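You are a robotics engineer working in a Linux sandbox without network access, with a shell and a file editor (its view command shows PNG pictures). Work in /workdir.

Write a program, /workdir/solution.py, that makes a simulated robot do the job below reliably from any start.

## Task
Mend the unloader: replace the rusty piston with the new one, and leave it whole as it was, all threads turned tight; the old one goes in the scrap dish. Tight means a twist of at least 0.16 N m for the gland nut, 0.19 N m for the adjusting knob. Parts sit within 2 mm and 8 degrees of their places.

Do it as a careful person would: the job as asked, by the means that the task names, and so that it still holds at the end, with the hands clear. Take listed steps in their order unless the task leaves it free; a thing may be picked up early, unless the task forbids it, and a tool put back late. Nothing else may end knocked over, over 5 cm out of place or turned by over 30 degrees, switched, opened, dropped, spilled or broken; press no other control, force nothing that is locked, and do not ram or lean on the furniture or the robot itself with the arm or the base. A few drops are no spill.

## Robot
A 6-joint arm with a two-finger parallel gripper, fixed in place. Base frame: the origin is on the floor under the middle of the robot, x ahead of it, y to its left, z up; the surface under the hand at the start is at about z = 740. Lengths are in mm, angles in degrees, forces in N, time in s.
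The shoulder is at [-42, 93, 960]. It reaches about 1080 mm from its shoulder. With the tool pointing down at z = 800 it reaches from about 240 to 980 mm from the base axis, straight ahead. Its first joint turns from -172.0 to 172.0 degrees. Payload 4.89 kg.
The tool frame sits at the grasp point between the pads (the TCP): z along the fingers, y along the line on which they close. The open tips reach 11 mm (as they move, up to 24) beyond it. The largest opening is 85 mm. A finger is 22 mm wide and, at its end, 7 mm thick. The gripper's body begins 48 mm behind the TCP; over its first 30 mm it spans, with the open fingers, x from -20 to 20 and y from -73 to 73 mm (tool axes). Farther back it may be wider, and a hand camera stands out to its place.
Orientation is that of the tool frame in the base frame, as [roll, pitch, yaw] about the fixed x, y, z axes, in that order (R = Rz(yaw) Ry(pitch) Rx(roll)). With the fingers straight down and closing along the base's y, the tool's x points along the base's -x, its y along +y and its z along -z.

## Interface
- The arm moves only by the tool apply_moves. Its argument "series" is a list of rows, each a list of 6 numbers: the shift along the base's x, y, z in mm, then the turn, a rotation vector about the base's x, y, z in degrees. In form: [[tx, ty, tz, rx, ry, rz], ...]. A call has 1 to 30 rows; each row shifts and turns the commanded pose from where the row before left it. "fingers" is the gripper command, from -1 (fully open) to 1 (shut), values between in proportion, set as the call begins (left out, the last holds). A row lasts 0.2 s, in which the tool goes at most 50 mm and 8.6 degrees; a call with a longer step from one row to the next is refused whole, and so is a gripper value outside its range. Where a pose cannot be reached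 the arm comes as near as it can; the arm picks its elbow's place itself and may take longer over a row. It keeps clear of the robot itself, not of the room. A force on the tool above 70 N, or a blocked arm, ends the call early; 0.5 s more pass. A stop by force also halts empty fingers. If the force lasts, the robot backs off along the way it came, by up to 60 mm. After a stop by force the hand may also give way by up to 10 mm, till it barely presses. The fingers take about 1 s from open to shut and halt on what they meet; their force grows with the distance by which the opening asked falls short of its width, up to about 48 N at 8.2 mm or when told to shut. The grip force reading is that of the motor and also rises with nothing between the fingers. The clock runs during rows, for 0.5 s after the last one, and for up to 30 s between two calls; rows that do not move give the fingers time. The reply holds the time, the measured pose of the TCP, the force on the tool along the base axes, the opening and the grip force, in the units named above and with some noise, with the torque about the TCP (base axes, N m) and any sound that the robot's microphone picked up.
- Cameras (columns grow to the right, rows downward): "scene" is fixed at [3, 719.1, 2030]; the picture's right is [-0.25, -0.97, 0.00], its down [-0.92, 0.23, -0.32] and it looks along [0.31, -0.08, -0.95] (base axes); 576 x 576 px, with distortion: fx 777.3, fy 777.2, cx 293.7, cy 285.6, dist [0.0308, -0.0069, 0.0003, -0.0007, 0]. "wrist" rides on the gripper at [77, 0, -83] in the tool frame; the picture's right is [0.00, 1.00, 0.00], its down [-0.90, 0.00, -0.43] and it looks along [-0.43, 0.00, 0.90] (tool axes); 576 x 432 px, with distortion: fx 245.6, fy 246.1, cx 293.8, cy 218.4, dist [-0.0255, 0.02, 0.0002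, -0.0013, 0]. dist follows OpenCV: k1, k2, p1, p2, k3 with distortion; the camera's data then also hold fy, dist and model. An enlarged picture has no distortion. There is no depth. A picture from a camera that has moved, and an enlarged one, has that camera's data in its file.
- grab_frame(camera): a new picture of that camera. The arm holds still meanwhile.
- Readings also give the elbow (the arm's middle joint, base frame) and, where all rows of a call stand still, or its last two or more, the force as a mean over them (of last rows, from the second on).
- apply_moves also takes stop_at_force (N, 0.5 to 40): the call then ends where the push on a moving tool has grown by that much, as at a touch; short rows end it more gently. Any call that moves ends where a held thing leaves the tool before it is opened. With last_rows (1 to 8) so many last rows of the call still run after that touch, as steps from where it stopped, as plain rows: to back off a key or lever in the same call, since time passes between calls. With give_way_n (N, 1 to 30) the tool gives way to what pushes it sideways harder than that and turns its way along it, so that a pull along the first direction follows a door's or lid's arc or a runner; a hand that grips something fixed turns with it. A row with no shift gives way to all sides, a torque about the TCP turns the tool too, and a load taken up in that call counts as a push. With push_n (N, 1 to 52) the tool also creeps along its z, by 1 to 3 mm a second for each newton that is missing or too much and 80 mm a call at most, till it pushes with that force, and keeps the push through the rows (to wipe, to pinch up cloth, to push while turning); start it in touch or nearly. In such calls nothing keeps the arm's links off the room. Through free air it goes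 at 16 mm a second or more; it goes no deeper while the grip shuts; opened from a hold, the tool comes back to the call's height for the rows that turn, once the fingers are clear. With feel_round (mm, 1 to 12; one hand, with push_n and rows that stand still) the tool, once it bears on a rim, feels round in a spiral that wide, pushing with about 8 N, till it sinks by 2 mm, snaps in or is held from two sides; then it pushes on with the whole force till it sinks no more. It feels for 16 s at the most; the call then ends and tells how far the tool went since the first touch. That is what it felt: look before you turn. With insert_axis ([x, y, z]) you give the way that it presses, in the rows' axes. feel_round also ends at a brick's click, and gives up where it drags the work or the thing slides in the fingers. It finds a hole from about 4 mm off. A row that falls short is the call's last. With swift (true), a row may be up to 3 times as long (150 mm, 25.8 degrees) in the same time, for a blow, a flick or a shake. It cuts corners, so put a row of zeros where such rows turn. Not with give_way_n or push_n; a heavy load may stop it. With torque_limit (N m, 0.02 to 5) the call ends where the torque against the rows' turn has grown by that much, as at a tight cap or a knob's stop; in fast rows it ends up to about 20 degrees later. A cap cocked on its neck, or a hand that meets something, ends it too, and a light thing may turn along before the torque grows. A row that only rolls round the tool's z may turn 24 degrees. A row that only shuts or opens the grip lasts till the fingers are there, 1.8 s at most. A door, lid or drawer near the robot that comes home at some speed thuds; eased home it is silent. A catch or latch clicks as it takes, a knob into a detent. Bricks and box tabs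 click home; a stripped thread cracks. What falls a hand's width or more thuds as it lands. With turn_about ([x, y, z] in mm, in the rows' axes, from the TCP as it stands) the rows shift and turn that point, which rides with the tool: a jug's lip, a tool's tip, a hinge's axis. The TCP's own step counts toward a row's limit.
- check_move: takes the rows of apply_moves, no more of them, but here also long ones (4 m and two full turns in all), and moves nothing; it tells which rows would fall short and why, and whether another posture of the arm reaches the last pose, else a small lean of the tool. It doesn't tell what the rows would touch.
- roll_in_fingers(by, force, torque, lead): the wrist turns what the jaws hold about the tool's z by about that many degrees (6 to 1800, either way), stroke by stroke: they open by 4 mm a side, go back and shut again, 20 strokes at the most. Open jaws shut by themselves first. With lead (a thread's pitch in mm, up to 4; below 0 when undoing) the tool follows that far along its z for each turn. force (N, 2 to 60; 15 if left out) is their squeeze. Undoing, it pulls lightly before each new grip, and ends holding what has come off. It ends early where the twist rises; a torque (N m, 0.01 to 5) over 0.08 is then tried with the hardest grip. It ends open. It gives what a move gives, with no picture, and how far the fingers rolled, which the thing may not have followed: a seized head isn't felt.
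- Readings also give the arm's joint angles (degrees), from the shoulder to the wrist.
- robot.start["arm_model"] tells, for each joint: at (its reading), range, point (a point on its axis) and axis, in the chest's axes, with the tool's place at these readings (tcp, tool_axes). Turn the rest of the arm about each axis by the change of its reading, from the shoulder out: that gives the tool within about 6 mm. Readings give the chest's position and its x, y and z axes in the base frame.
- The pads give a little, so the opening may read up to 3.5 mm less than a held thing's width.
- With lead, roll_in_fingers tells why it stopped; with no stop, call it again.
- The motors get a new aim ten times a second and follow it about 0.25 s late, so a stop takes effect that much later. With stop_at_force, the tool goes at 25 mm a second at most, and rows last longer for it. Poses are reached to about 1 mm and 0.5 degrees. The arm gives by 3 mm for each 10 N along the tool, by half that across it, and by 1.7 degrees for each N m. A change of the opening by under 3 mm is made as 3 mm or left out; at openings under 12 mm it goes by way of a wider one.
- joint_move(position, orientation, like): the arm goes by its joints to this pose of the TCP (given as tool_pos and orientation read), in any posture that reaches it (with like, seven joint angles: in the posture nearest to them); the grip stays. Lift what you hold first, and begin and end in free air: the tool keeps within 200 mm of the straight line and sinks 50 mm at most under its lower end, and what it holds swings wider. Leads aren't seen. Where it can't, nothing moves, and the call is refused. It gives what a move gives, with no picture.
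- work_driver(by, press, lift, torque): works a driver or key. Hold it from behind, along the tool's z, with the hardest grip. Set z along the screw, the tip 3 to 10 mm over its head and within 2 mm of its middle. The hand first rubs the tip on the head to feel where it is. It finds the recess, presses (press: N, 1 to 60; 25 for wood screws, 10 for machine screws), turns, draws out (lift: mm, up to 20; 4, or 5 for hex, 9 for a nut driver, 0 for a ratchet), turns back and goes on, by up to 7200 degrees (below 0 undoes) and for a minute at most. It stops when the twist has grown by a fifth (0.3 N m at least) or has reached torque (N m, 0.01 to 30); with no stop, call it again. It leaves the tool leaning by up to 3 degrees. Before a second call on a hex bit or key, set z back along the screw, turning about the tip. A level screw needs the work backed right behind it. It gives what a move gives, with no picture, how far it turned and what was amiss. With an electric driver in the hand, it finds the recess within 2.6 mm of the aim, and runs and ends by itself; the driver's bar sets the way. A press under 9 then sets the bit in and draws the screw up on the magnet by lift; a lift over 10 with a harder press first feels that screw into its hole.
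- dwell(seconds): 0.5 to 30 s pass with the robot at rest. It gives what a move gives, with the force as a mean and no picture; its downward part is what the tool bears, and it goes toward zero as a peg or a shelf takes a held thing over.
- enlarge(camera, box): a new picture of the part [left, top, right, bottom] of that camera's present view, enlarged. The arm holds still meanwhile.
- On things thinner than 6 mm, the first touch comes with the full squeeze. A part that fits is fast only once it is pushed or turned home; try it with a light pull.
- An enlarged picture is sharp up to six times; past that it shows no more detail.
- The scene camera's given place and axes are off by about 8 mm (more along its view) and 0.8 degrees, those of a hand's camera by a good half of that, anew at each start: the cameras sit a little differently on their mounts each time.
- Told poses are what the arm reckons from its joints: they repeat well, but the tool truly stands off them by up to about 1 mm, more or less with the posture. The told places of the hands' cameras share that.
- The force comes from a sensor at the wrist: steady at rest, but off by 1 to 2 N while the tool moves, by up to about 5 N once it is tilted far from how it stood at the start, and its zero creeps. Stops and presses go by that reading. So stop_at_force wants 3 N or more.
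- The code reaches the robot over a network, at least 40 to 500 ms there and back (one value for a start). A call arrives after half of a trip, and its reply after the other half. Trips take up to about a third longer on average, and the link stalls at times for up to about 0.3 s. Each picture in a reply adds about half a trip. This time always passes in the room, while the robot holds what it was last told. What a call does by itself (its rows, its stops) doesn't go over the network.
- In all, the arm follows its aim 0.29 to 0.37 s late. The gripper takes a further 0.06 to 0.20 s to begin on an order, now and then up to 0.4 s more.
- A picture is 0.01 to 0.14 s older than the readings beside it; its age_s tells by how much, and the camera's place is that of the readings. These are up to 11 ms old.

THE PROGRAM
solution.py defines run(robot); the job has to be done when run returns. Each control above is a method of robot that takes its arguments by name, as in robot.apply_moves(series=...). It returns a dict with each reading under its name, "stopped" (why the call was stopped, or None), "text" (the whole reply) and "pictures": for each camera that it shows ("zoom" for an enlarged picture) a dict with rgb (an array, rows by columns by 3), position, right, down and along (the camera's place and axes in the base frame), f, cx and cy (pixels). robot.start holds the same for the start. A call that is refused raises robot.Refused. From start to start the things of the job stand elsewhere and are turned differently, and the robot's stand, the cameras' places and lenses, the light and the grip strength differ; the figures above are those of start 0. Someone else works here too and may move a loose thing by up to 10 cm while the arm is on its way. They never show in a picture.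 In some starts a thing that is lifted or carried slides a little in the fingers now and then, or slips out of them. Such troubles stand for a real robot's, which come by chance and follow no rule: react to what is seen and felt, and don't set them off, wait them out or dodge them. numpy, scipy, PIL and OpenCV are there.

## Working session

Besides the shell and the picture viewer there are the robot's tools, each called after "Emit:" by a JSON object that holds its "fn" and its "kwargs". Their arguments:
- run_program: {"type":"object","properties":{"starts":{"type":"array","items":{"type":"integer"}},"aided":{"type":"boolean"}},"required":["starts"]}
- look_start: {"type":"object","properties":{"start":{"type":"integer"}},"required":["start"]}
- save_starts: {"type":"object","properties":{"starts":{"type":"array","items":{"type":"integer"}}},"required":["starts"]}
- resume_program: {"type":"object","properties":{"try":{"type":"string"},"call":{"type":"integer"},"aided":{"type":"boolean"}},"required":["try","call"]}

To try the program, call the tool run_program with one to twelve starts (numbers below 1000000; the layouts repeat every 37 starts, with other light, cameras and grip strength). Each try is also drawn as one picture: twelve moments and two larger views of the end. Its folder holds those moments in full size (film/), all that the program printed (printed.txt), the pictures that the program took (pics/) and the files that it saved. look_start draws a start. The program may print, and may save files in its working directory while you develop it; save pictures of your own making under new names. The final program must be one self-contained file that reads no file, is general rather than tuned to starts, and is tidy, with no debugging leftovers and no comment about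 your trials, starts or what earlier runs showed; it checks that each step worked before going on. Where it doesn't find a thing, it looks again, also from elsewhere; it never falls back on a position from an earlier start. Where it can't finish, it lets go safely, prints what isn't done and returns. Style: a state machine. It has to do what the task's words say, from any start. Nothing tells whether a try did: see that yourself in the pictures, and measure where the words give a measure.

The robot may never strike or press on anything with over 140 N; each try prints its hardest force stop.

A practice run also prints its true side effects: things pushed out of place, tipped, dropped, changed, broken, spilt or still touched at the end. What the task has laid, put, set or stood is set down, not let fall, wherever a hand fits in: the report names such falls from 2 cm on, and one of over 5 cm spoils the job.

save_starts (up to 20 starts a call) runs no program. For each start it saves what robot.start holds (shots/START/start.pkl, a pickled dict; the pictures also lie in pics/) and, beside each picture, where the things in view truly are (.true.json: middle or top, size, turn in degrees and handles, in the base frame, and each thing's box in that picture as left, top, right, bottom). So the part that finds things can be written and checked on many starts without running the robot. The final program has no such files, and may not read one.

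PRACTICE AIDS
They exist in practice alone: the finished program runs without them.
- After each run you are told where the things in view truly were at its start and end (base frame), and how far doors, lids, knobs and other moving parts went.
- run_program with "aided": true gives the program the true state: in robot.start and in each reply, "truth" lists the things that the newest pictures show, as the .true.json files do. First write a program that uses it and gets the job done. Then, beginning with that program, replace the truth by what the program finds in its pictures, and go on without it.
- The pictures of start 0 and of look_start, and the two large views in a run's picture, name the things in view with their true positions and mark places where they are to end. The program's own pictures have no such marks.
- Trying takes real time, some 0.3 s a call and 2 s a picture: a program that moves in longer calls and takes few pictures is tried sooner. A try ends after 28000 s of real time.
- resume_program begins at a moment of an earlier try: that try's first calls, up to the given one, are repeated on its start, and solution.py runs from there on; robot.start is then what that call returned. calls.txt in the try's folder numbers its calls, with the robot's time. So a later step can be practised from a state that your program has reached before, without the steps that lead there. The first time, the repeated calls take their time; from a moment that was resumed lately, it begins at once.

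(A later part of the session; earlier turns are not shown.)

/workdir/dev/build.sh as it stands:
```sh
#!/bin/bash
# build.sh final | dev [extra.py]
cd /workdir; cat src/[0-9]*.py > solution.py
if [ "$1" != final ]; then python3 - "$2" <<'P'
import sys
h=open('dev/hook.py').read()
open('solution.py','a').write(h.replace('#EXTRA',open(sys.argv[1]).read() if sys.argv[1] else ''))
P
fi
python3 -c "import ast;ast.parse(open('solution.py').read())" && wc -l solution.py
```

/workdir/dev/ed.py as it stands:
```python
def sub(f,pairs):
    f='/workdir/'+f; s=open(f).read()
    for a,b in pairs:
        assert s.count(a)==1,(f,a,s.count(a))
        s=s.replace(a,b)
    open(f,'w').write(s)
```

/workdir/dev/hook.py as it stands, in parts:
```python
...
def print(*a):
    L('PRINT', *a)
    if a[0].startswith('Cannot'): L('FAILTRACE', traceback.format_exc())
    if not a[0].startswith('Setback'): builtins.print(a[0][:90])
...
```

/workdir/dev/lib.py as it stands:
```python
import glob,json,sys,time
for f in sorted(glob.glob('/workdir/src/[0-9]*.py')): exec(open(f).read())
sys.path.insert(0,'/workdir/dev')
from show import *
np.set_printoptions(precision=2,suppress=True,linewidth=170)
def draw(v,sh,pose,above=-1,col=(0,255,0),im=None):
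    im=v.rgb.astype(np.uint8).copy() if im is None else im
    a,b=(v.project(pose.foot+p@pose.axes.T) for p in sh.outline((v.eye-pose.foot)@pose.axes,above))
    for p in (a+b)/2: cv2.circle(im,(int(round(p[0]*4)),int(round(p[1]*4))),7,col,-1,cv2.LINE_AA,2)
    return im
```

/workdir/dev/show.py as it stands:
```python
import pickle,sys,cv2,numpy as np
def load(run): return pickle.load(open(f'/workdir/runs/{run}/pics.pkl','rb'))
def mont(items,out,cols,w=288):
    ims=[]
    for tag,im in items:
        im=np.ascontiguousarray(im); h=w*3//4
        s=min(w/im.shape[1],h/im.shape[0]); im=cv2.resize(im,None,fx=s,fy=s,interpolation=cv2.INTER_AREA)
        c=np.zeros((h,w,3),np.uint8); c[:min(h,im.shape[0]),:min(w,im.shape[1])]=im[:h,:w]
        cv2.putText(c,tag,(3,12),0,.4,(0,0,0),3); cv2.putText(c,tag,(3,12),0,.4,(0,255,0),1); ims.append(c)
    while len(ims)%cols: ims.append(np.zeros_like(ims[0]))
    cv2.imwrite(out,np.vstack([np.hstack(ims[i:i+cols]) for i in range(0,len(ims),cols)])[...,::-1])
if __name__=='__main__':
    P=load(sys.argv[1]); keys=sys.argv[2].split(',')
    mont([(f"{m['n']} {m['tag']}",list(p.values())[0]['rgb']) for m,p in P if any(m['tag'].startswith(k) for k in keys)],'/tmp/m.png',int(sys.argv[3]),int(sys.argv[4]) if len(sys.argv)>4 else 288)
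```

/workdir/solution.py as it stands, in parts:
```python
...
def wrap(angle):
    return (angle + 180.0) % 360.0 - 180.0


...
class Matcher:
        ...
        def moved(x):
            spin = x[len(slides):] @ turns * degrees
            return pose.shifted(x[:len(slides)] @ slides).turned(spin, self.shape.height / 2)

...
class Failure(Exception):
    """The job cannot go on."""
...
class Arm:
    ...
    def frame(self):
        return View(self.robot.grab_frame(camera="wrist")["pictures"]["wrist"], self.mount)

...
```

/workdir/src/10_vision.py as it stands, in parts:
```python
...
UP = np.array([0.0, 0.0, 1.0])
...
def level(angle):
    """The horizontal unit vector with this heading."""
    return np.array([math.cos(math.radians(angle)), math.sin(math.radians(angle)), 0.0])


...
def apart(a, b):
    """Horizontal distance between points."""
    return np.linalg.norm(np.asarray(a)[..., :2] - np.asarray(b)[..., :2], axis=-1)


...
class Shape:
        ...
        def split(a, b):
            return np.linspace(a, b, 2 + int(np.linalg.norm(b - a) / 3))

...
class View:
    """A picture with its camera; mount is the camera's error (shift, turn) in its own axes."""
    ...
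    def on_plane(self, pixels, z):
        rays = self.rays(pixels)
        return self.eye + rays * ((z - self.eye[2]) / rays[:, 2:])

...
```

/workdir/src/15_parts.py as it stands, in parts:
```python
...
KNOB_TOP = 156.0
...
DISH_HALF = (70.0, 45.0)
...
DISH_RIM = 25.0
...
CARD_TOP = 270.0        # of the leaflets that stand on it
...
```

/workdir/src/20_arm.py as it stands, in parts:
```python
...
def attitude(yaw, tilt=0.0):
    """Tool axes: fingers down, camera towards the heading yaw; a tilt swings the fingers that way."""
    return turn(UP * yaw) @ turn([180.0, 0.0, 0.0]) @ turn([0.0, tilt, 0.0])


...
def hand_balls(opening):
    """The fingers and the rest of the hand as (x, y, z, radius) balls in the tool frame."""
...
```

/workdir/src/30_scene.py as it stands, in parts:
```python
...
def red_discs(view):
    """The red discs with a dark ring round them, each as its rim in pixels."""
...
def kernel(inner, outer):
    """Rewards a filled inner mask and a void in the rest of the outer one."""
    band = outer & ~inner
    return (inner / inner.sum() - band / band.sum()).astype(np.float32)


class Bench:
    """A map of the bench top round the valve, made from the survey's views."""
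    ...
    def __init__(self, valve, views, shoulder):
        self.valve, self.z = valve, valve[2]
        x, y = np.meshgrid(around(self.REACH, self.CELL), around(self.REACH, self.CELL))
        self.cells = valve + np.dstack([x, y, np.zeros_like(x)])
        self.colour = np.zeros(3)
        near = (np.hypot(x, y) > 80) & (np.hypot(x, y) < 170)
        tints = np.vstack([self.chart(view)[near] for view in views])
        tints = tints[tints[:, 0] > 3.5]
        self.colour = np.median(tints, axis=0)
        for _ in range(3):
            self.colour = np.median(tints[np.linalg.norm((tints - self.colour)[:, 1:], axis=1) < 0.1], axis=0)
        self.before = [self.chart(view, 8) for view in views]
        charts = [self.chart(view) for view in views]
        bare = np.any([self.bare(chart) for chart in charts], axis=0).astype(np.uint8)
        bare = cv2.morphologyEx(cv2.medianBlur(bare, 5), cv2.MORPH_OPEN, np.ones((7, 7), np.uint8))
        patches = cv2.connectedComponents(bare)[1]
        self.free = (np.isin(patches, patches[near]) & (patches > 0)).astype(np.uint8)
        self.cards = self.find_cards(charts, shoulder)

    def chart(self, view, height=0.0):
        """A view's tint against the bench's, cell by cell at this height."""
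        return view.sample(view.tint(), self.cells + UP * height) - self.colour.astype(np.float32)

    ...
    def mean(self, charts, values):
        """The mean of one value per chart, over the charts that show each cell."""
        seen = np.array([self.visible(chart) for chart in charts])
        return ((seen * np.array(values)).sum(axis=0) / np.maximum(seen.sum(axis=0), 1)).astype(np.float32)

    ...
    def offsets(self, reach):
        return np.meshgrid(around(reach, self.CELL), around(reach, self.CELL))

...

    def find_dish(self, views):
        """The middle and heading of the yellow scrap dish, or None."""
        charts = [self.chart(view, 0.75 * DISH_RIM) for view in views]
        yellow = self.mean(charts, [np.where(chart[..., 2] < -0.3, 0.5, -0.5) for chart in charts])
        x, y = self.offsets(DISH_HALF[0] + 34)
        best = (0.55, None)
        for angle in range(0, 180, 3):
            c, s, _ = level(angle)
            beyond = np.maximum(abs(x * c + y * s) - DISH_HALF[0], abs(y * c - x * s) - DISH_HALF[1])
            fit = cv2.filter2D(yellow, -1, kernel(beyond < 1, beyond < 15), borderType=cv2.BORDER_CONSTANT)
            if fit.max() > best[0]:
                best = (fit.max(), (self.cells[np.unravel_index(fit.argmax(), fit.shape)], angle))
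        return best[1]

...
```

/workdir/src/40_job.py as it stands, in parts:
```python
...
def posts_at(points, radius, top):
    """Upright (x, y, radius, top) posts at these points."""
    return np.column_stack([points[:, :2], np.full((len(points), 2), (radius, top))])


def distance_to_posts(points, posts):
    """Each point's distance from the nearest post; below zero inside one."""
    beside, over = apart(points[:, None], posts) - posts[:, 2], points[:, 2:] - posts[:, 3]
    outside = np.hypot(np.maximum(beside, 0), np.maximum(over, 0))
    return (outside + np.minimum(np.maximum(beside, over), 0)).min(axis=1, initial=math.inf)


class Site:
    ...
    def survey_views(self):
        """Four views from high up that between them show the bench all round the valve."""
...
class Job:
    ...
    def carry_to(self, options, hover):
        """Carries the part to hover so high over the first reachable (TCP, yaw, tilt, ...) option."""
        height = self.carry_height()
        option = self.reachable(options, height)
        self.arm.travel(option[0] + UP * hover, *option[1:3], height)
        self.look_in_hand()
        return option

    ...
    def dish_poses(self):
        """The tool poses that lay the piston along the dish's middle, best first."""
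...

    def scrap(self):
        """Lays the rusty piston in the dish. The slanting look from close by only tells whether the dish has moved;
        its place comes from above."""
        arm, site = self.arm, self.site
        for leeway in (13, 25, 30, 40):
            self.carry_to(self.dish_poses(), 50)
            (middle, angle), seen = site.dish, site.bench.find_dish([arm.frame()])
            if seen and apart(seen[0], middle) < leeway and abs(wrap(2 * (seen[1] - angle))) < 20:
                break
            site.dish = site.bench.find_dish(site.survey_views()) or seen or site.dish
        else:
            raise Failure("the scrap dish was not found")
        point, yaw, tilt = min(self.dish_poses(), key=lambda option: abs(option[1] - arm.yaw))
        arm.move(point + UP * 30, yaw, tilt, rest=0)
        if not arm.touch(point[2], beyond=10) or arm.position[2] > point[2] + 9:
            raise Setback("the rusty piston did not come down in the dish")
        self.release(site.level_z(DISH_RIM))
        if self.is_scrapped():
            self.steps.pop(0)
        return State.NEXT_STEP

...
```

```bash
cd /workdir && sed -n 310,572p src/40_job.py
```

```text
class State(Enum):
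    FIND_VALVE = auto()
    CALIBRATE = auto()
    SURVEY = auto()
    NEXT_STEP = auto()
    SEARCH = auto()
    PICK = auto()
    UNSCREW = auto()
    LIFT = auto()
    PARK = auto()
    SCRAP = auto()
    FIT = auto()
    TIGHTEN = auto()
    INSPECT = auto()
    WITHDRAW = auto()
    DONE = auto()


@dataclass
class Step:
    """A part and the state that delivers it: PARK, SCRAP or FIT."""
    part: Part
    goal: State
    picks: int = 0
    searches: int = 0
    failed: tuple = ()      # grasps that went wrong since the part was last carried

    def __str__(self):
        return f"{self.goal.name.lower()} the {self.part.name}"


class Grasp(NamedTuple):
    point: np.ndarray       # the TCP
    yaw: float
    tilt: float
    width: float            # of the part between the pads
    opening: float          # of the fingers on their way down
    height: float           # on the part, where the pads take it
    hover: float            # the TCP's z from which the part is looked at first

    def likeness(self, axes, height):
        """How much another grasp is like this one: by the hand's attitude and by where the pads go."""
        between = axes.T @ attitude(self.yaw, self.tilt)
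        return 20 * (np.trace(between) > 2.75) + 30 * (height == self.height and abs(between[1, 1]) > 0.9)


class Job:
    """The state machine. Each state is the method of its name and returns the next state."""

    def __init__(self, robot):
        self.robot = robot
        self.arm = Arm(robot)
        self.site = site = Site(self.arm)
        self.scrapping = Step(site.rusty, State.SCRAP)
        self.steps = ([Step(part, State.PARK) for part in site.stack] + [self.scrapping]
                      + [Step(part, State.FIT) for part in [site.new] + site.stack[::-1]])
        self.grasp = None
        self.held = None        # the carried part's pose in the tool frame
        self.setbacks = 0

    @property
    def step(self):
        return self.steps[0]

    @property
    def part(self):
        return self.step.part

    @property
    def endways(self):
        return self.grasp.width != self.part.width

    def run(self):
        """Steps through the states. A setback is recovered from; any other trouble ends in a safe withdrawal."""
        state = State.FIND_VALVE
        while state is not State.DONE:
            try:
                try:
                    state = getattr(self, state.name.lower())()
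                except (Setback, self.robot.Refused) as setback:
                    state = self.recover(state, setback)
            except Exception as failure:
                print(f"Cannot go on: {failure}.")
                state = State.DONE if state is State.WITHDRAW else State.WITHDRAW
        print("Not done: " + "; ".join(map(str, self.steps)) + "." if self.steps else "The unloader is mended.")

    def recover(self, state, setback):
        """Gets the hand free after a setback and tells where to go on."""
        print(f"Setback in {state.name}: {setback}.")
        self.setbacks += 1
        if self.setbacks > 25 or state is State.WITHDRAW:
            raise Failure("too many setbacks")
        if state in (State.FIND_VALVE, State.CALIBRATE, State.SURVEY, State.INSPECT):
            self.arm.rise(20)
            return state if state is State.INSPECT else State.FIND_VALVE
        if state in (State.PICK, State.LIFT) and self.grasp:
            self.step.failed += (self.grasp,)
        if self.arm.load and state is not State.LIFT and self.rise_with_load():
            return state if state is State.SCRAP else State.PARK
        return self.let_go()

    def let_go(self):
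        """Opens the fingers, waits for the part to come to rest and counts it as lost."""
        arm = self.arm
        self.part.trail = (arm.position,) + tuple(p for p in self.part.trail[:1] if apart(p, arm.position) > 25)
        arm.load = self.held = None
        arm.fingers(max(arm.opening, self.part.width + 16))
        self.robot.dwell(seconds=2.0)
        arm.climb(self.site.level_z(CROSSING))
        self.part.pose = None
        return State.NEXT_STEP

    # -- getting to know the place

    def find_valve(self):
        """Finds the knob's red disc in the cameras' views, from more places if need be."""
        arm, height, top = self.arm, BENCH_GUESS + LOOKOUT, BENCH_GUESS + KNOB_TOP
        views, start = [View(picture) for picture in self.robot.start["pictures"].values()], arm.home(arm.aim)
        for azimuth in sorted((-55, -20, 20, 55), key=lambda angle: abs(wrap(angle + 180 - start))) + [None]:
            hints = [(-abs(disc_place(view, rim)[0][2] - top), view.on_plane(rim.mean(axis=0), top)[0])
                     for view in views for rim in red_discs(view)]
            for hint, in best_first(hints)[:3]:
                if 300 < apart(hint, arm.shoulder) < 1100 and self.valve_near(hint):
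                    return State.CALIBRATE
            if azimuth is not None:
                point = at_height(arm.shoulder + level(azimuth) * 480, height + 50)
                arm.travel(point, arm.home(point), 0.0, height)
                views = [arm.frame(), View(self.robot.grab_frame(camera="scene")["pictures"]["scene"])]
        raise Failure("the valve was not found")

    def valve_near(self, hint):
        """Checks with the wrist camera for a level disc of the right size and height near the hint."""
        arm, height = self.arm, BENCH_GUESS + LOOKOUT
        home = arm.home(hint)
        arm.travel(at_height(hint + level(home) * max(110, apart(hint, arm.shoulder) - 780), height), home, 0.0, height)
        view = arm.frame()
        for place, _ in (disc_place(view, rim) for rim in red_discs(view)):
            if abs(place[2] - BENCH_GUESS - KNOB_TOP) < 70:
                close = arm.zoom(place, 40)
                for disc, unround in (disc_place(close, rim) for rim in red_discs(close)):
                    if unround < 0.04 and apart(disc, place) < 30:
                        self.site.valve = disc - UP * KNOB_TOP
                        return True
        return False

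    def calibrate(self):
        """Circles the knob to get the valve's axis and the camera's mount, and touches it for the height."""
        arm, site = self.arm, self.site
        home, pictures, rims = arm.home(site.valve), [], []
        arm.fingers(85)
        for swing, height, inward in ((0, 62, 0), (-130, 56, 0), (-130, 24, 0), (0, 24, 0), (130, 24, 0), (130, 56, 0),
                                      (65, 56, -35), (110, 150, 0), (0, 150, 0), (-110, 150, 0), (0, 56, 0)):
            point = site.on_axis(KNOB_TOP + height) + level(home + swing) * inward
            point = arm.drawn_in([*point, home + swing, 0.0])[:3]
            arm.move(point, home + swing, spin=8 if np.linalg.norm(point - arm.aim) > 1 else 20, rest=2)
            picture = arm.zoom_picture(site.on_axis(KNOB_TOP), 28)
            for rim in sorted(red_discs(View(picture)), key=np.ptp)[-1:]:
                pictures.append(picture)
                rims.append(rim)
            if len(rims) == 1:
                site.valve = disc_place(View(pictures[0]), rims[0])[0] - UP * KNOB_TOP
        if len(rims) < 8:
            raise Setback("the knob's disc was not seen from all sides")
        rough = calibrate(pictures, rims, site.on_axis(KNOB_TOP))[1]
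        arm.move(rough + UP * (fingertip(0) + 34), fingers=-1.0)
        arm.fingers(0)
        if not arm.touch(rough[2] + fingertip(0), slow=20, beyond=32):
            raise Setback("the knob's top was not felt")
        top = arm.position[2] - fingertip(0)
        arm.rise(15)
        arm.mount, disc, misfit = calibrate(pictures, rims, at_height(rough, top + DISC_PROUD))
        if misfit > 0.6:
            raise Setback("the views of the knob do not agree")
        site.valve = at_height(disc, top - KNOB_TOP)
        for part in site.stack + [site.rusty]:
            part.pose = Pose.upright(site.on_axis(part.seat))
        return State.SURVEY

    def survey(self):
        """Maps the bench and finds the dish and the new piston before anything is taken apart."""
        site = self.site
        views = site.survey_views()
        site.bench = Bench(site.valve, views, self.arm.shoulder)
        site.dish = site.bench.find_dish(views)
        if site.dish is None:
            raise Setback("the scrap dish was not seen")
        blocks = [place for place in site.bench.grey_blocks(views) if apart(place, site.valve) > 70]
        site.new.pose = site.locate(site.new, blocks)
        if site.new.pose is None:
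            raise Setback("the new piston was not seen")
        if site.new.pose.lean < 12:
            site.holder = site.new.pose.foot
        site.at_survey = [hull for part in (site.stack[0], site.new) for hull in part.hull(part.pose)]
        return State.NEXT_STEP

    def next_step(self):
        if not self.steps:
            return State.INSPECT
        return State.SEARCH if self.part.pose is None else State.PICK

    def search(self):
        self.step.searches += 1
        if self.step.searches > 8:
            raise Failure(f"the {self.part.name} was not found")
        self.part.pose, self.part.found = self.site.locate(self.part), True
        return State.NEXT_STEP

    # -- taking a part

    def carry_tilt(self, lean):
        """The tool tilt with which a part that has this lean in the hand is put down, and how badly that suits.
        Of the parts that go on the valve, only the piston can be fitted by a tilted hand."""
        if self.step.goal is State.SCRAP:
            tilt = float(np.clip(lean - math.copysign(88, lean), -20, 32))
            return tilt, max(0.0, 76 - abs(lean - tilt))
        tilt = float(np.clip(lean, *TILTS))
        upright_only = self.step.goal is State.FIT and self.part is not self.site.new
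        misfit = abs(lean - tilt) + 15 * (upright_only and abs(lean) > 8)
        if abs(lean - tilt) > self.part.steady_lean:
            return float(np.clip(lean - math.copysign(90, lean), *TILTS)), misfit + 15
        return tilt, misfit

    def holds(self, pose):
        """The (yaw, tilt, height on the part, width) by which the fingers can take the part at this pose.
        A short part on its side can also be taken by its ends, in case it has rolled up against something."""
        arm, site, part = self.arm, self.site, self.part
        tilts = (0, -20, 20, -35, 35, 45, 55) + (-45,) * int(part.span(pose)[0] > site.level_z(40))
        if site.on_valve(pose) and self.step.goal is not State.SCRAP:
            tilts = (0,)
        if not pose.lying:
            return itertools.product(arm.home(pose.foot) + around(135, 15), tilts, [part.grip], [part.width])
        yaws = [arm.near_home(pose.foot, heading(pose.axis) + angle) for angle in (0, 180, 90, 270)]
        heights = part.grip - np.arange(0, part.slack + 1, 15)
        holds = [*itertools.product(yaws[:2], tilts, heights, [part.width])]
        if part.shape.height < 40 and abs(pose.lean - 90) < 12:
            holds += itertools.product(yaws[2:], (0, -20, 20), [part.shape.height / 2], [part.shape.height])
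        return holds

    def grasps(self):
        """The ways to take the part, best first. They are judged by the room for the hand, the camera's view of
        the part, how the part can be put down afterwards and what has failed before."""
        arm, site, part = self.arm, self.site, self.part
        ease, posts, options = self.ease_near(part.pose.foot, 4), site.obstacles(part), []
        lowest, top = part.span(part.pose)
        top = max(top, site.level_z(STEM_TOP)) if site.on_valve(part.pose) else top
        bite = min(part.bite + 5, part.width / 2 + 1) if part.pose.lying else part.bite
        for pose in part.ways(part.pose):
            for (yaw, tilt, height, width), gap in itertools.product(self.holds(pose), (16, 9)):
                endways = width != part.width
                axes, opening = attitude(yaw, tilt), max(width, 0 if endways else 2 * part.shape.radius) + gap
                point = pose.point(height) - axes[:, 2] * (fingertip(width) - bite)
                point[2] = max(point[2], lowest + 1.8 + finger_depth(width, tilt))
                hover = top + 16 + finger_depth(opening, tilt)
                eye = at_height(point, hover) + axes @ arm.camera[0]
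                sight = distance_to_posts(np.linspace(at_height(part.middle(pose), top), eye, 12)[3:], posts).min()
                lean = wrap(tilt + math.degrees(math.atan2(pose.axis @ level(yaw), pose.axis[2])))
                carry, misfit = (0.0, 55.0) if endways else self.carry_tilt(lean)
                merit = (ease(point, yaw, tilt, opening) + 0.6 * np.clip(sight, -10, 14) - 2 * misfit
                         - 0.1 * (abs(tilt) + abs(carry)) - 4 * (gap < 16) - 0.03 * abs(part.grip - height)
                         - sum(tried.likeness(axes, height) for tried in self.step.failed))
                options.append((merit, point, yaw, tilt, width, opening, height, hover))
        return [Grasp(*option) for option in best_first(options)]
```

```bash
cd /workdir && sed -n 1,59p src/40_job.py; grep -n "def distance_to_posts" -A12 src/*.py; cat > /tmp/c36.py <<'E'
exec(open('/workdir/dev/lib.py').read())
from PIL import Image
def pic(f):
    j=json.load(open(f[:-4]+'.json')); j['rgb']=np.array(Image.open(f).convert('RGB')); return j
fs=sorted(glob.glob('/workdir/runs/039_start36/pics/*_wrist.png'))
V=[View(pic(f)) for f in fs[2:6]]
b=Bench(np.array([455,730,740.]),V,np.array([-42.,93,960]))
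im=np.dstack([b.free*200]*3).astype(np.uint8)
def px(p): return (int((p[0]-455+440)/2),int((p[1]-730+440)/2))
for c in b.cards: cv2.circle(im,px(c),2,(255,0,0),-1)
cv2.circle(im,px((600,585)),4,(0,0,255),-1)
posts=posts_at(b.cards,7.0,740+CARD_TOP)
for yaw in range(82,360,15):
    ax=attitude(yaw); f,r=hand_balls(42); balls=np.vstack([f,r]); c=np.array([600,585,765.])+balls[:,:3]@ax.T
    print(yaw,round((distance_to_posts(c,posts)-balls[:,3]).min(),1),end='; ')
ax=attitude(77.5); c=np.array([600,585,808.])+balls[:,:3]@ax.T
for p,r in zip(c,balls[:,3]): cv2.circle(im,px(p),int(r/2),(0,255,0),1)
print((distance_to_posts(c,posts)-balls[:,3]).min())
# true leaflet
m=np.array([694,824,0.]); 
for s in (-1,1): cv2.circle(im,px(m+level(-105)*s*200),3,(255,255,0),-1)
Image.fromarray(cv2.resize(im,None,fx=2,fy=2,interpolation=0)).save('/tmp/np.png')
E
python3 /tmp/c36.py
```

```text
# ---------------------------------------------------------------------------------- seeing the parts

BENCH_GUESS = 740.0     # the bench top, roughly; a touch on the knob gives it exactly
LOOKOUT = 360.0         # height of the TCP over the bench while the room is still unknown
SAFE = 300.0            # height of the TCP at which the hand clears all that stands on the bench
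CROSSING = 196.0        # height of the TCP at which the empty hand clears the whole valve
FLAT = np.eye(3)[:2]


def square(reach, step, heights=(0.0,)):
    return grid((FLAT[0], around(reach, step)), (FLAT[1], around(reach, step)), (UP, heights))


def posts_at(points, radius, top):
    """Upright (x, y, radius, top) posts at these points."""
    return np.column_stack([points[:, :2], np.full((len(points), 2), (radius, top))])


def distance_to_posts(points, posts):
    """Each point's distance from the nearest post; below zero inside one."""
    beside, over = apart(points[:, None], posts) - posts[:, 2], points[:, 2:] - posts[:, 3]
    outside = np.hypot(np.maximum(beside, 0), np.maximum(over, 0))
    return (outside + np.minimum(np.maximum(beside, over), 0)).min(axis=1, initial=math.inf)


class Site:
    """The valve, the bench and the parts as far as they are known, and the looks that keep them so."""

    def __init__(self, arm):
        self.arm = arm
        self.stack, self.rusty, self.new = make_parts()
        self.parts = self.stack + [self.rusty, self.new]
        self.valve = None       # where the valve's axis meets the bench
        self.bench = None
        self.dish = None        # (middle, heading)
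        self.holder = None
        self.at_survey = []     # hulls of the parts as they stood in the survey's views

    def level_z(self, height):
        return self.valve[2] + height

    def on_axis(self, height):
        return self.valve + UP * height

    def on_valve(self, pose):
        return apart(pose.foot, self.valve) < 6 and pose.lean < 12

    def in_holder(self, part, pose):
        return part is self.new and pose.lean < 12 and (self.holder is None or apart(pose.foot, self.holder) < 12)

    def in_dish(self, point):
        middle, angle = self.dish
        return all(abs((point - middle) @ level(angle + 90 * i)) < DISH_HALF[i] for i in (0, 1))

    def placed(self, but):
        return [part for part in self.parts if part is not but and part.pose is not None]

src/40_job.py:21:def distance_to_posts(points, posts):
src/40_job.py-22-    """Each point's distance from the nearest post; below zero inside one."""
src/40_job.py-23-    beside, over = apart(points[:, None], posts) - posts[:, 2], points[:, 2:] - posts[:, 3]
src/40_job.py-24-    outside = np.hypot(np.maximum(beside, 0), np.maximum(over, 0))
src/40_job.py-25-    return (outside + np.minimum(np.maximum(beside, over), 0)).min(axis=1, initial=math.inf)
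src/40_job.py-26-
src/40_job.py-27-
src/40_job.py-28-class Site:
src/40_job.py-29-    """The valve, the bench and the parts as far as they are known, and the looks that keep them so."""
src/40_job.py-30-
src/40_job.py-31-    def __init__(self, arm):
src/40_job.py-32-        self.arm = arm
src/40_job.py-33-        self.stack, self.rusty, self.new = make_parts()
82 12.2; 97 11.6; 112 19.5; 127 22.3; 142 28.4; 157 33.9; 172 33.9; 187 33.9; 202 33.9; 217 33.9; 232 33.9; 247 33.9; 262 33.9; 277 32.2; 292 23.8; 307 22.3; 322 28.4; 337 33.9; 352 29.6; 12.826327916587687
```

View /tmp/np.png

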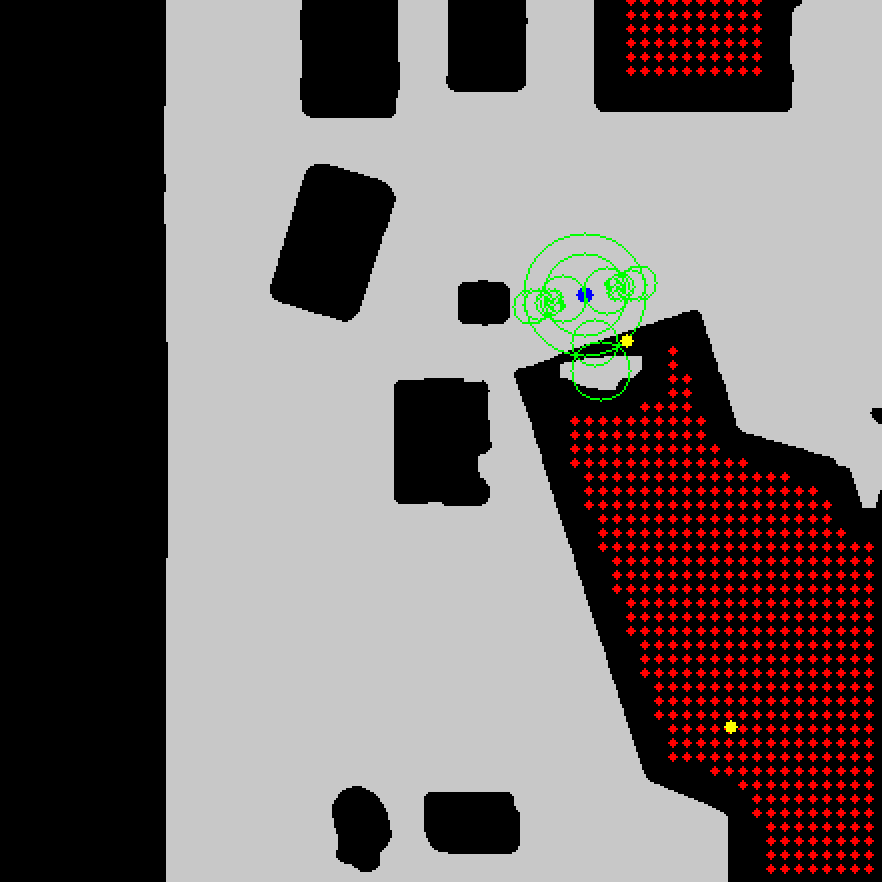

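```bash
cd /workdir && cat > /tmp/sc.py <<'E'
exec(open('/workdir/dev/lib.py').read())
from PIL import Image
def pic(f):
    j=json.load(open(f[:-4]+'.json')); j['rgb']=np.array(Image.open(f).convert('RGB')); return j
def score(self,views):
    charts = [self.chart(view, 0.75 * DISH_RIM) for view in views]
    yellow = self.mean(charts, [np.where(chart[..., 2] < -0.3, 0.5, -0.5) for chart in charts])
    x, y = self.offsets(DISH_HALF[0] + 34); out=[]; mx=None
    for angle in range(0, 180, 3):
        c, s, _ = level(angle)
        beyond = np.maximum(abs(x * c + y * s) - DISH_HALF[0], abs(y * c - x * s) - DISH_HALF[1])
        fit = cv2.filter2D(yellow, -1, kernel(beyond < 1, beyond < 15), borderType=cv2.BORDER_CONSTANT)
        mx=fit if mx is None else np.maximum(mx,fit)
        out.append((float(fit.max()),angle,self.cells[np.unravel_index(fit.argmax(), fit.shape)]))
    b=max(out,key=lambda t:t[0])
    return b,float(mx[apart(self.cells,b[2])>110].max())
for d in sorted(glob.glob('/workdir/runs/03[89]_start*')):
    fs=sorted(glob.glob(d+'/pics/*_wrist.png'))
    n=[int(f.split('/')[-1][:3]) for f in fs]
    i0=next(i for i in range(len(n)) if n[i]>30)
    V=[View(pic(f)) for f in fs]
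    z=sorted(glob.glob(d+'/pics/*_zoom.png'))
    zp=View(pic(z[1])); valve=zp.on_plane(red_discs(zp)[0].mean(axis=0),740+KNOB_TOP)[0]-UP*KNOB_TOP
    b=Bench(valve,V[i0:i0+4],np.array([-42.,93,960]))
    cnt,lab=cv2.connectedComponents(b.free); 
    (s,a,p),oth=score(b,V[i0:i0+4])
    cl=[v for v in V[i0+4:] if v.eye[2]<1000]
    (s2,a2,p2),oth2=score(b,cl[:1])
    print(d[-11:],'patches',np.bincount(lab.flat)[1:],'survey %.2f other %.2f | close %.2f other %.2f d %.0f da %d'%(s,oth,s2,oth2,apart(p,p2),a2-a))
E
python3 /tmp/sc.py
```

```text
038_start20 patches [103116] survey 0.83 other 0.43 | close 0.57 other 0.19 d 2 da 0
038_start21 patches [106708] survey 0.84 other 0.43 | close 0.63 other 0.17 d 4 da -3
038_start22 patches [108802] survey 0.76 other 0.39 | close 0.57 other 0.26 d 3 da 3
038_start23 patches [95754] survey 0.90 other 0.43 | close 0.61 other 0.18 d 3 da 0
038_start24 patches [108816] survey 0.78 other 0.37 | close 0.56 other 0.44 d 8 da 0
038_start25 patches [108751] survey 0.85 other 0.44 | close 0.56 other 0.17 d 3 da 0
038_start26 patches [108367] survey 0.82 other 0.44 | close 0.55 other 0.19 d 2 da 0
038_start27 patches [90812    63] survey 0.79 other 0.46 | close 0.57 other 0.18 d 4 da 0
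038_start28 patches [104532] survey 0.80 other 0.45 | close 0.51 other 0.19 d 7 da 0
038_start29 patches [102665] survey 0.86 other 0.40 | close 0.60 other 0.17 d 2 da 0
039_start30 patches [98721] survey 0.77 other 0.45 | close 0.46 other 0.17 d 7 da 3
039_start31 patches [105004] survey 0.81 other 0.43 | close 0.47 other 0.17 d 40 da 90
039_start32 patches [103509] survey 0.81 other 0.42 | close 0.57 other 0.18 d 4 da 0
039_start33 patches [87412   160] survey 0.80 other 0.41 | close 0.55 other 0.16 d 2 da 0
039_start34 patches [106340] survey 0.85 other 0.41 | close 0.57 other 0.19 d 6 da 0
039_start35 patches [96365] survey 0.92 other 0.42 | close 0.63 other 0.17 d 4 da 0
039_start36 patches [104545    597] survey 0.87 other 0.44 | close 0.54 other 0.17 d 7 da -3
```

```bash
cd /workdir && python3 - <<'E'
exec(open('dev/ed.py').read())
sub('src/30_scene.py',[
('''    def find_dish(self, views):
        """The middle and heading of the yellow scrap dish, or None."""''','''    def find_dish(self, views, least=0.55):
        """The middle and heading of the yellow scrap dish, or None if it matches less well than this."""'''),
('best = (0.55, None)','best = (least, None)'),
('''        self.free = (np.isin(patches, patches[near]) & (patches > 0)).astype(np.uint8)
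''','''        wide = np.bincount(patches.flat)[patches] * self.CELL ** 2 > 80 ** 2
        self.free = (np.isin(patches, patches[near]) & (patches > 0) & wide).astype(np.uint8)
''')])
sub('src/40_job.py',[
('''    def scrap(self):
        """Lays the rusty piston in the dish. The slanting look from close by only tells whether the dish has moved;
        its place comes from above."""
        arm, site = self.arm, self.site
        for leeway in (13, 25, 30, 40):
            self.carry_to(self.dish_poses(), 50)
            (middle, angle), seen = site.dish, site.bench.find_dish([arm.frame()])
            if seen and apart(seen[0], middle) < leeway and abs(wrap(2 * (seen[1] - angle))) < 20:
                break
            site.dish = site.bench.find_dish(site.survey_views()) or seen or site.dish
        else:
            raise Failure("the scrap dish was not found")
''','''    def carry_to_dish(self):
        """Brings the piston over the dish. There the hand hides much of the dish, so that look only tells whether it
        has moved. If in doubt, its place comes anew from above, until two looks agree."""
        site, sure = self.site, False
        for _ in range(5):
            self.carry_to(self.dish_poses(), 50)
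            close = site.bench.find_dish([self.arm.frame()], least=0.35)
            if sure or site.dish_unmoved(close):
                return
            above = site.bench.find_dish(site.survey_views())
            sure, site.dish = site.dish_unmoved(above), above or close or site.dish
        raise Failure("the scrap dish was not found")

    def scrap(self):
        """Lays the rusty piston in the dish."""
        arm, site = self.arm, self.site
        self.carry_to_dish()
'''),
('''    def placed(self, but):''','''    def dish_unmoved(self, seen):
        """Whether the dish was seen, and where it is thought to be."""
        middle, angle = self.dish
        return seen is not None and apart(seen[0], middle) < 13 and abs(wrap(2 * (seen[1] - angle))) < 20

    def placed(self, but):''')])
E
grep -n "def inspect" -A40 src/40_job.py; python3 /tmp/c36.py; bash dev/build.sh final; python3 -c "import ast;ast.parse(open('solution.py').read())"; wc -l solution.py; awk 'length>120' solution.py
```

```text
923:    def inspect(self):
924-        """A last look at the dish."""
925-        site = self.site
926-        site.dish = site.bench.find_dish(site.survey_views()) or site.dish
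927-        if self.is_scrapped():
928-            return State.WITHDRAW
929-        self.steps.append(self.scrapping)
930-        return State.NEXT_STEP
931-
932-    def withdraw(self):
933-        """Sets down what the hand still holds and takes it clear."""
934-        arm, site = self.arm, self.site
935-        if arm.load:
936-            arm.move(at_height(arm.aim, site.level_z(20)), step=3.0, rest=0, stop_at_force=3)
937-            self.release(site.level_z(KNOB_TOP))
938-        arm.fingers(min(85.0, arm.opening + 16))
939-        height = (BENCH_GUESS if site.valve is None else site.valve[2]) + CROSSING
940-        inward = level(arm.home(arm.aim)) * max(0.0, apart(arm.aim, arm.shoulder) - 600)
941-        point = at_height(arm.aim + inward, height + 120)
942-        arm.travel(point, arm.home(point), 0.0, height)
943-        return State.DONE
944-
945-
946-def run(robot):
947-    Job(robot).run()
82 -27.8; 97 -23.0; 112 -11.1; 127 4.4; 142 2.0; 157 3.8; 172 2.9; 187 4.0; 202 13.4; 217 13.4; 232 13.4; 247 13.4; 262 13.4; 277 13.4; 292 13.4; 307 9.9; 322 2.0; 337 3.8; 352 2.9; -29.16766141544827
1744 solution.py
1744 solution.py
```

Emit:
{"fn": "run_program", "kwargs": {"starts": [30,36]}}

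```text
start 30: the program ran to its end; ended at 1150 s after 517 calls; force stops 0; side effects: none; picture: runs/042_start30/film.png
truly, at the start (base frame, mm): new piston middle [545.0, 595.0, 790.0], turned -90.0 degrees; adjusting knob middle [505.0, 730.0, 853.0], turned -90.0 degrees; scrap top [326.0, 587.0, 744.0], turned -101.0 degrees; spray bar middle [572.0, 195.0, 777.0], turned -90.0 degrees; quick coupler middle [439.0, 251.0, 775.0], turned -90.0 degrees; broom leaflet middle [754.0, 195.0, 873.0], turned -90.0 degrees; quick coupler middle [439.0, 297.0, 775.0], turned -90.0 degrees; jet strainer middle [391.0, 251.0, 756.0], turned -90.0 degrees; swivel castor middle [439.0, 386.0, 790.0], turned -90.0 degrees; height spacer middle [439.0, 343.0, 764.0], turned -90.0 degrees; jet strainer middle [391.0, 297.0, 756.0], turned -90.0 degrees; yellow nozzle middle [391.0, 343.0, 757.0], turned -90.0 degrees; green nozzle middle [391.0, 389.0, 757.0], turned -90.0 degrees
truly, at the end (base frame, mm): adjusting knob middle [505.0, 730.0, 853.0], turned 163.0 degrees; rusty piston middle [328.0, 588.0, 750.0], turned -8.0 degrees; scrap top [326.0, 587.0, 744.0], turned -101.0 degrees; scrap dish middle [326.0, 587.0, 752.0], turned -101.0 degrees; swivel castor middle [439.0, 386.0, 790.0], turned -90.0 degrees; green nozzle middle [391.0, 389.0, 757.0], turned -90.0 degrees; yellow nozzle middle [391.0, 343.0, 757.0], turned -90.0 degrees; height spacer middle [439.0, 343.0, 764.0], turned -90.0 degrees; quick coupler middle [439.0, 297.0, 775.0], turned -90.0 degrees; jet strainer middle [391.0, 297.0, 756.0], turned -90.0 degrees; quick coupler middle [439.0, 251.0, 775.0], turned -90.0 degrees; jet strainer middle [391.0, 251.0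, 756.0], turned -90.0 degrees
truly, parts that move: service kit box right front ear turns from 90 (shut) to 0 (open) degrees: -0 at the start, -0 to -0 on the way, -0 at the end; service kit box right side turns from 90 (shut) to 0 (open) degrees: 0 at the start, 0 to 0 on the way, 0 at the end; service kit box right back ear turns from 90 (shut) to 0 (open) degrees: 0 at the start, 0 to 0 on the way, 0 at the end
The unloader is mended.

start 36: the program ran to its end; ended at 1254 s after 581 calls; force stops 0; side effects: none; picture: runs/042_start36/film.png
truly, at the start (base frame, mm): new piston middle [495.0, 595.0, 790.0], turned -90.0 degrees; adjusting knob middle [455.0, 730.0, 853.0], turned -90.0 degrees; scrap top [350.0, 537.0, 744.0], turned -73.0 degrees; swivel castor middle [389.0, 386.0, 790.0], turned -90.0 degrees; quick coupler middle [389.0, 297.0, 775.0], turned -90.0 degrees; quick coupler middle [389.0, 251.0, 775.0], turned -90.0 degrees; height spacer middle [389.0, 343.0, 764.0], turned -90.0 degrees; spray bar middle [522.0, 195.0, 777.0], turned -90.0 degrees; broom leaflet middle [704.0, 195.0, 873.0], turned -90.0 degrees; jet strainer middle [341.0, 297.0, 756.0], turned -90.0 degrees; yellow nozzle middle [341.0, 343.0, 757.0], turned -90.0 degrees; jet strainer middle [341.0, 251.0, 756.0], turned -90.0 degrees; green nozzle middle [341.0, 389.0, 757.0], turned -90.0 degrees
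truly, at the end (base frame, mm): adjusting knob middle [455.0, 730.0, 853.0], turned 162.0 degrees; rusty piston middle [350.0, 536.0, 750.0], turned 22.0 degrees; scrap top [350.0, 537.0, 744.0], turned -73.0 degrees; swivel castor middle [389.0, 386.0, 790.0], turned -90.0 degrees; scrap dish middle [350.0, 537.0, 752.0], turned -73.0 degrees; green nozzle middle [341.0, 389.0, 757.0], turned -90.0 degrees; height spacer middle [389.0, 343.0, 764.0], turned -90.0 degrees; yellow nozzle middle [341.0, 343.0, 757.0], turned -90.0 degrees; quick coupler middle [389.0, 297.0, 775.0], turned -90.0 degrees; jet strainer middle [341.0, 297.0, 756.0], turned -90.0 degrees; quick coupler middle [389.0, 251.0, 775.0], turned -90.0 degrees; jet strainer middle [341.0, 251.0, 756.0], turned -90.0 degrees
truly, parts that move: service kit box right front ear turns from 90 (shut) to 0 (open) degrees: -0 at the start, -0 to -0 on the way, -0 at the end; service kit box right side turns from 90 (shut) to 0 (open) degrees: 0 at the start, 0 to 0 on the way, 0 at the end; service kit box right back ear turns from 90 (shut) to 0 (open) degrees: 0 at the start, 0 to 0 on the way, 0 at the end
Setback in LIFT: it slipped out of the fingers.
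Setback in PICK: the top washer is not where it was.
The unloader is mended.
```

```bash
cd /workdir && cp solution.py dev/final_042.py
```

```text
(no output)
```

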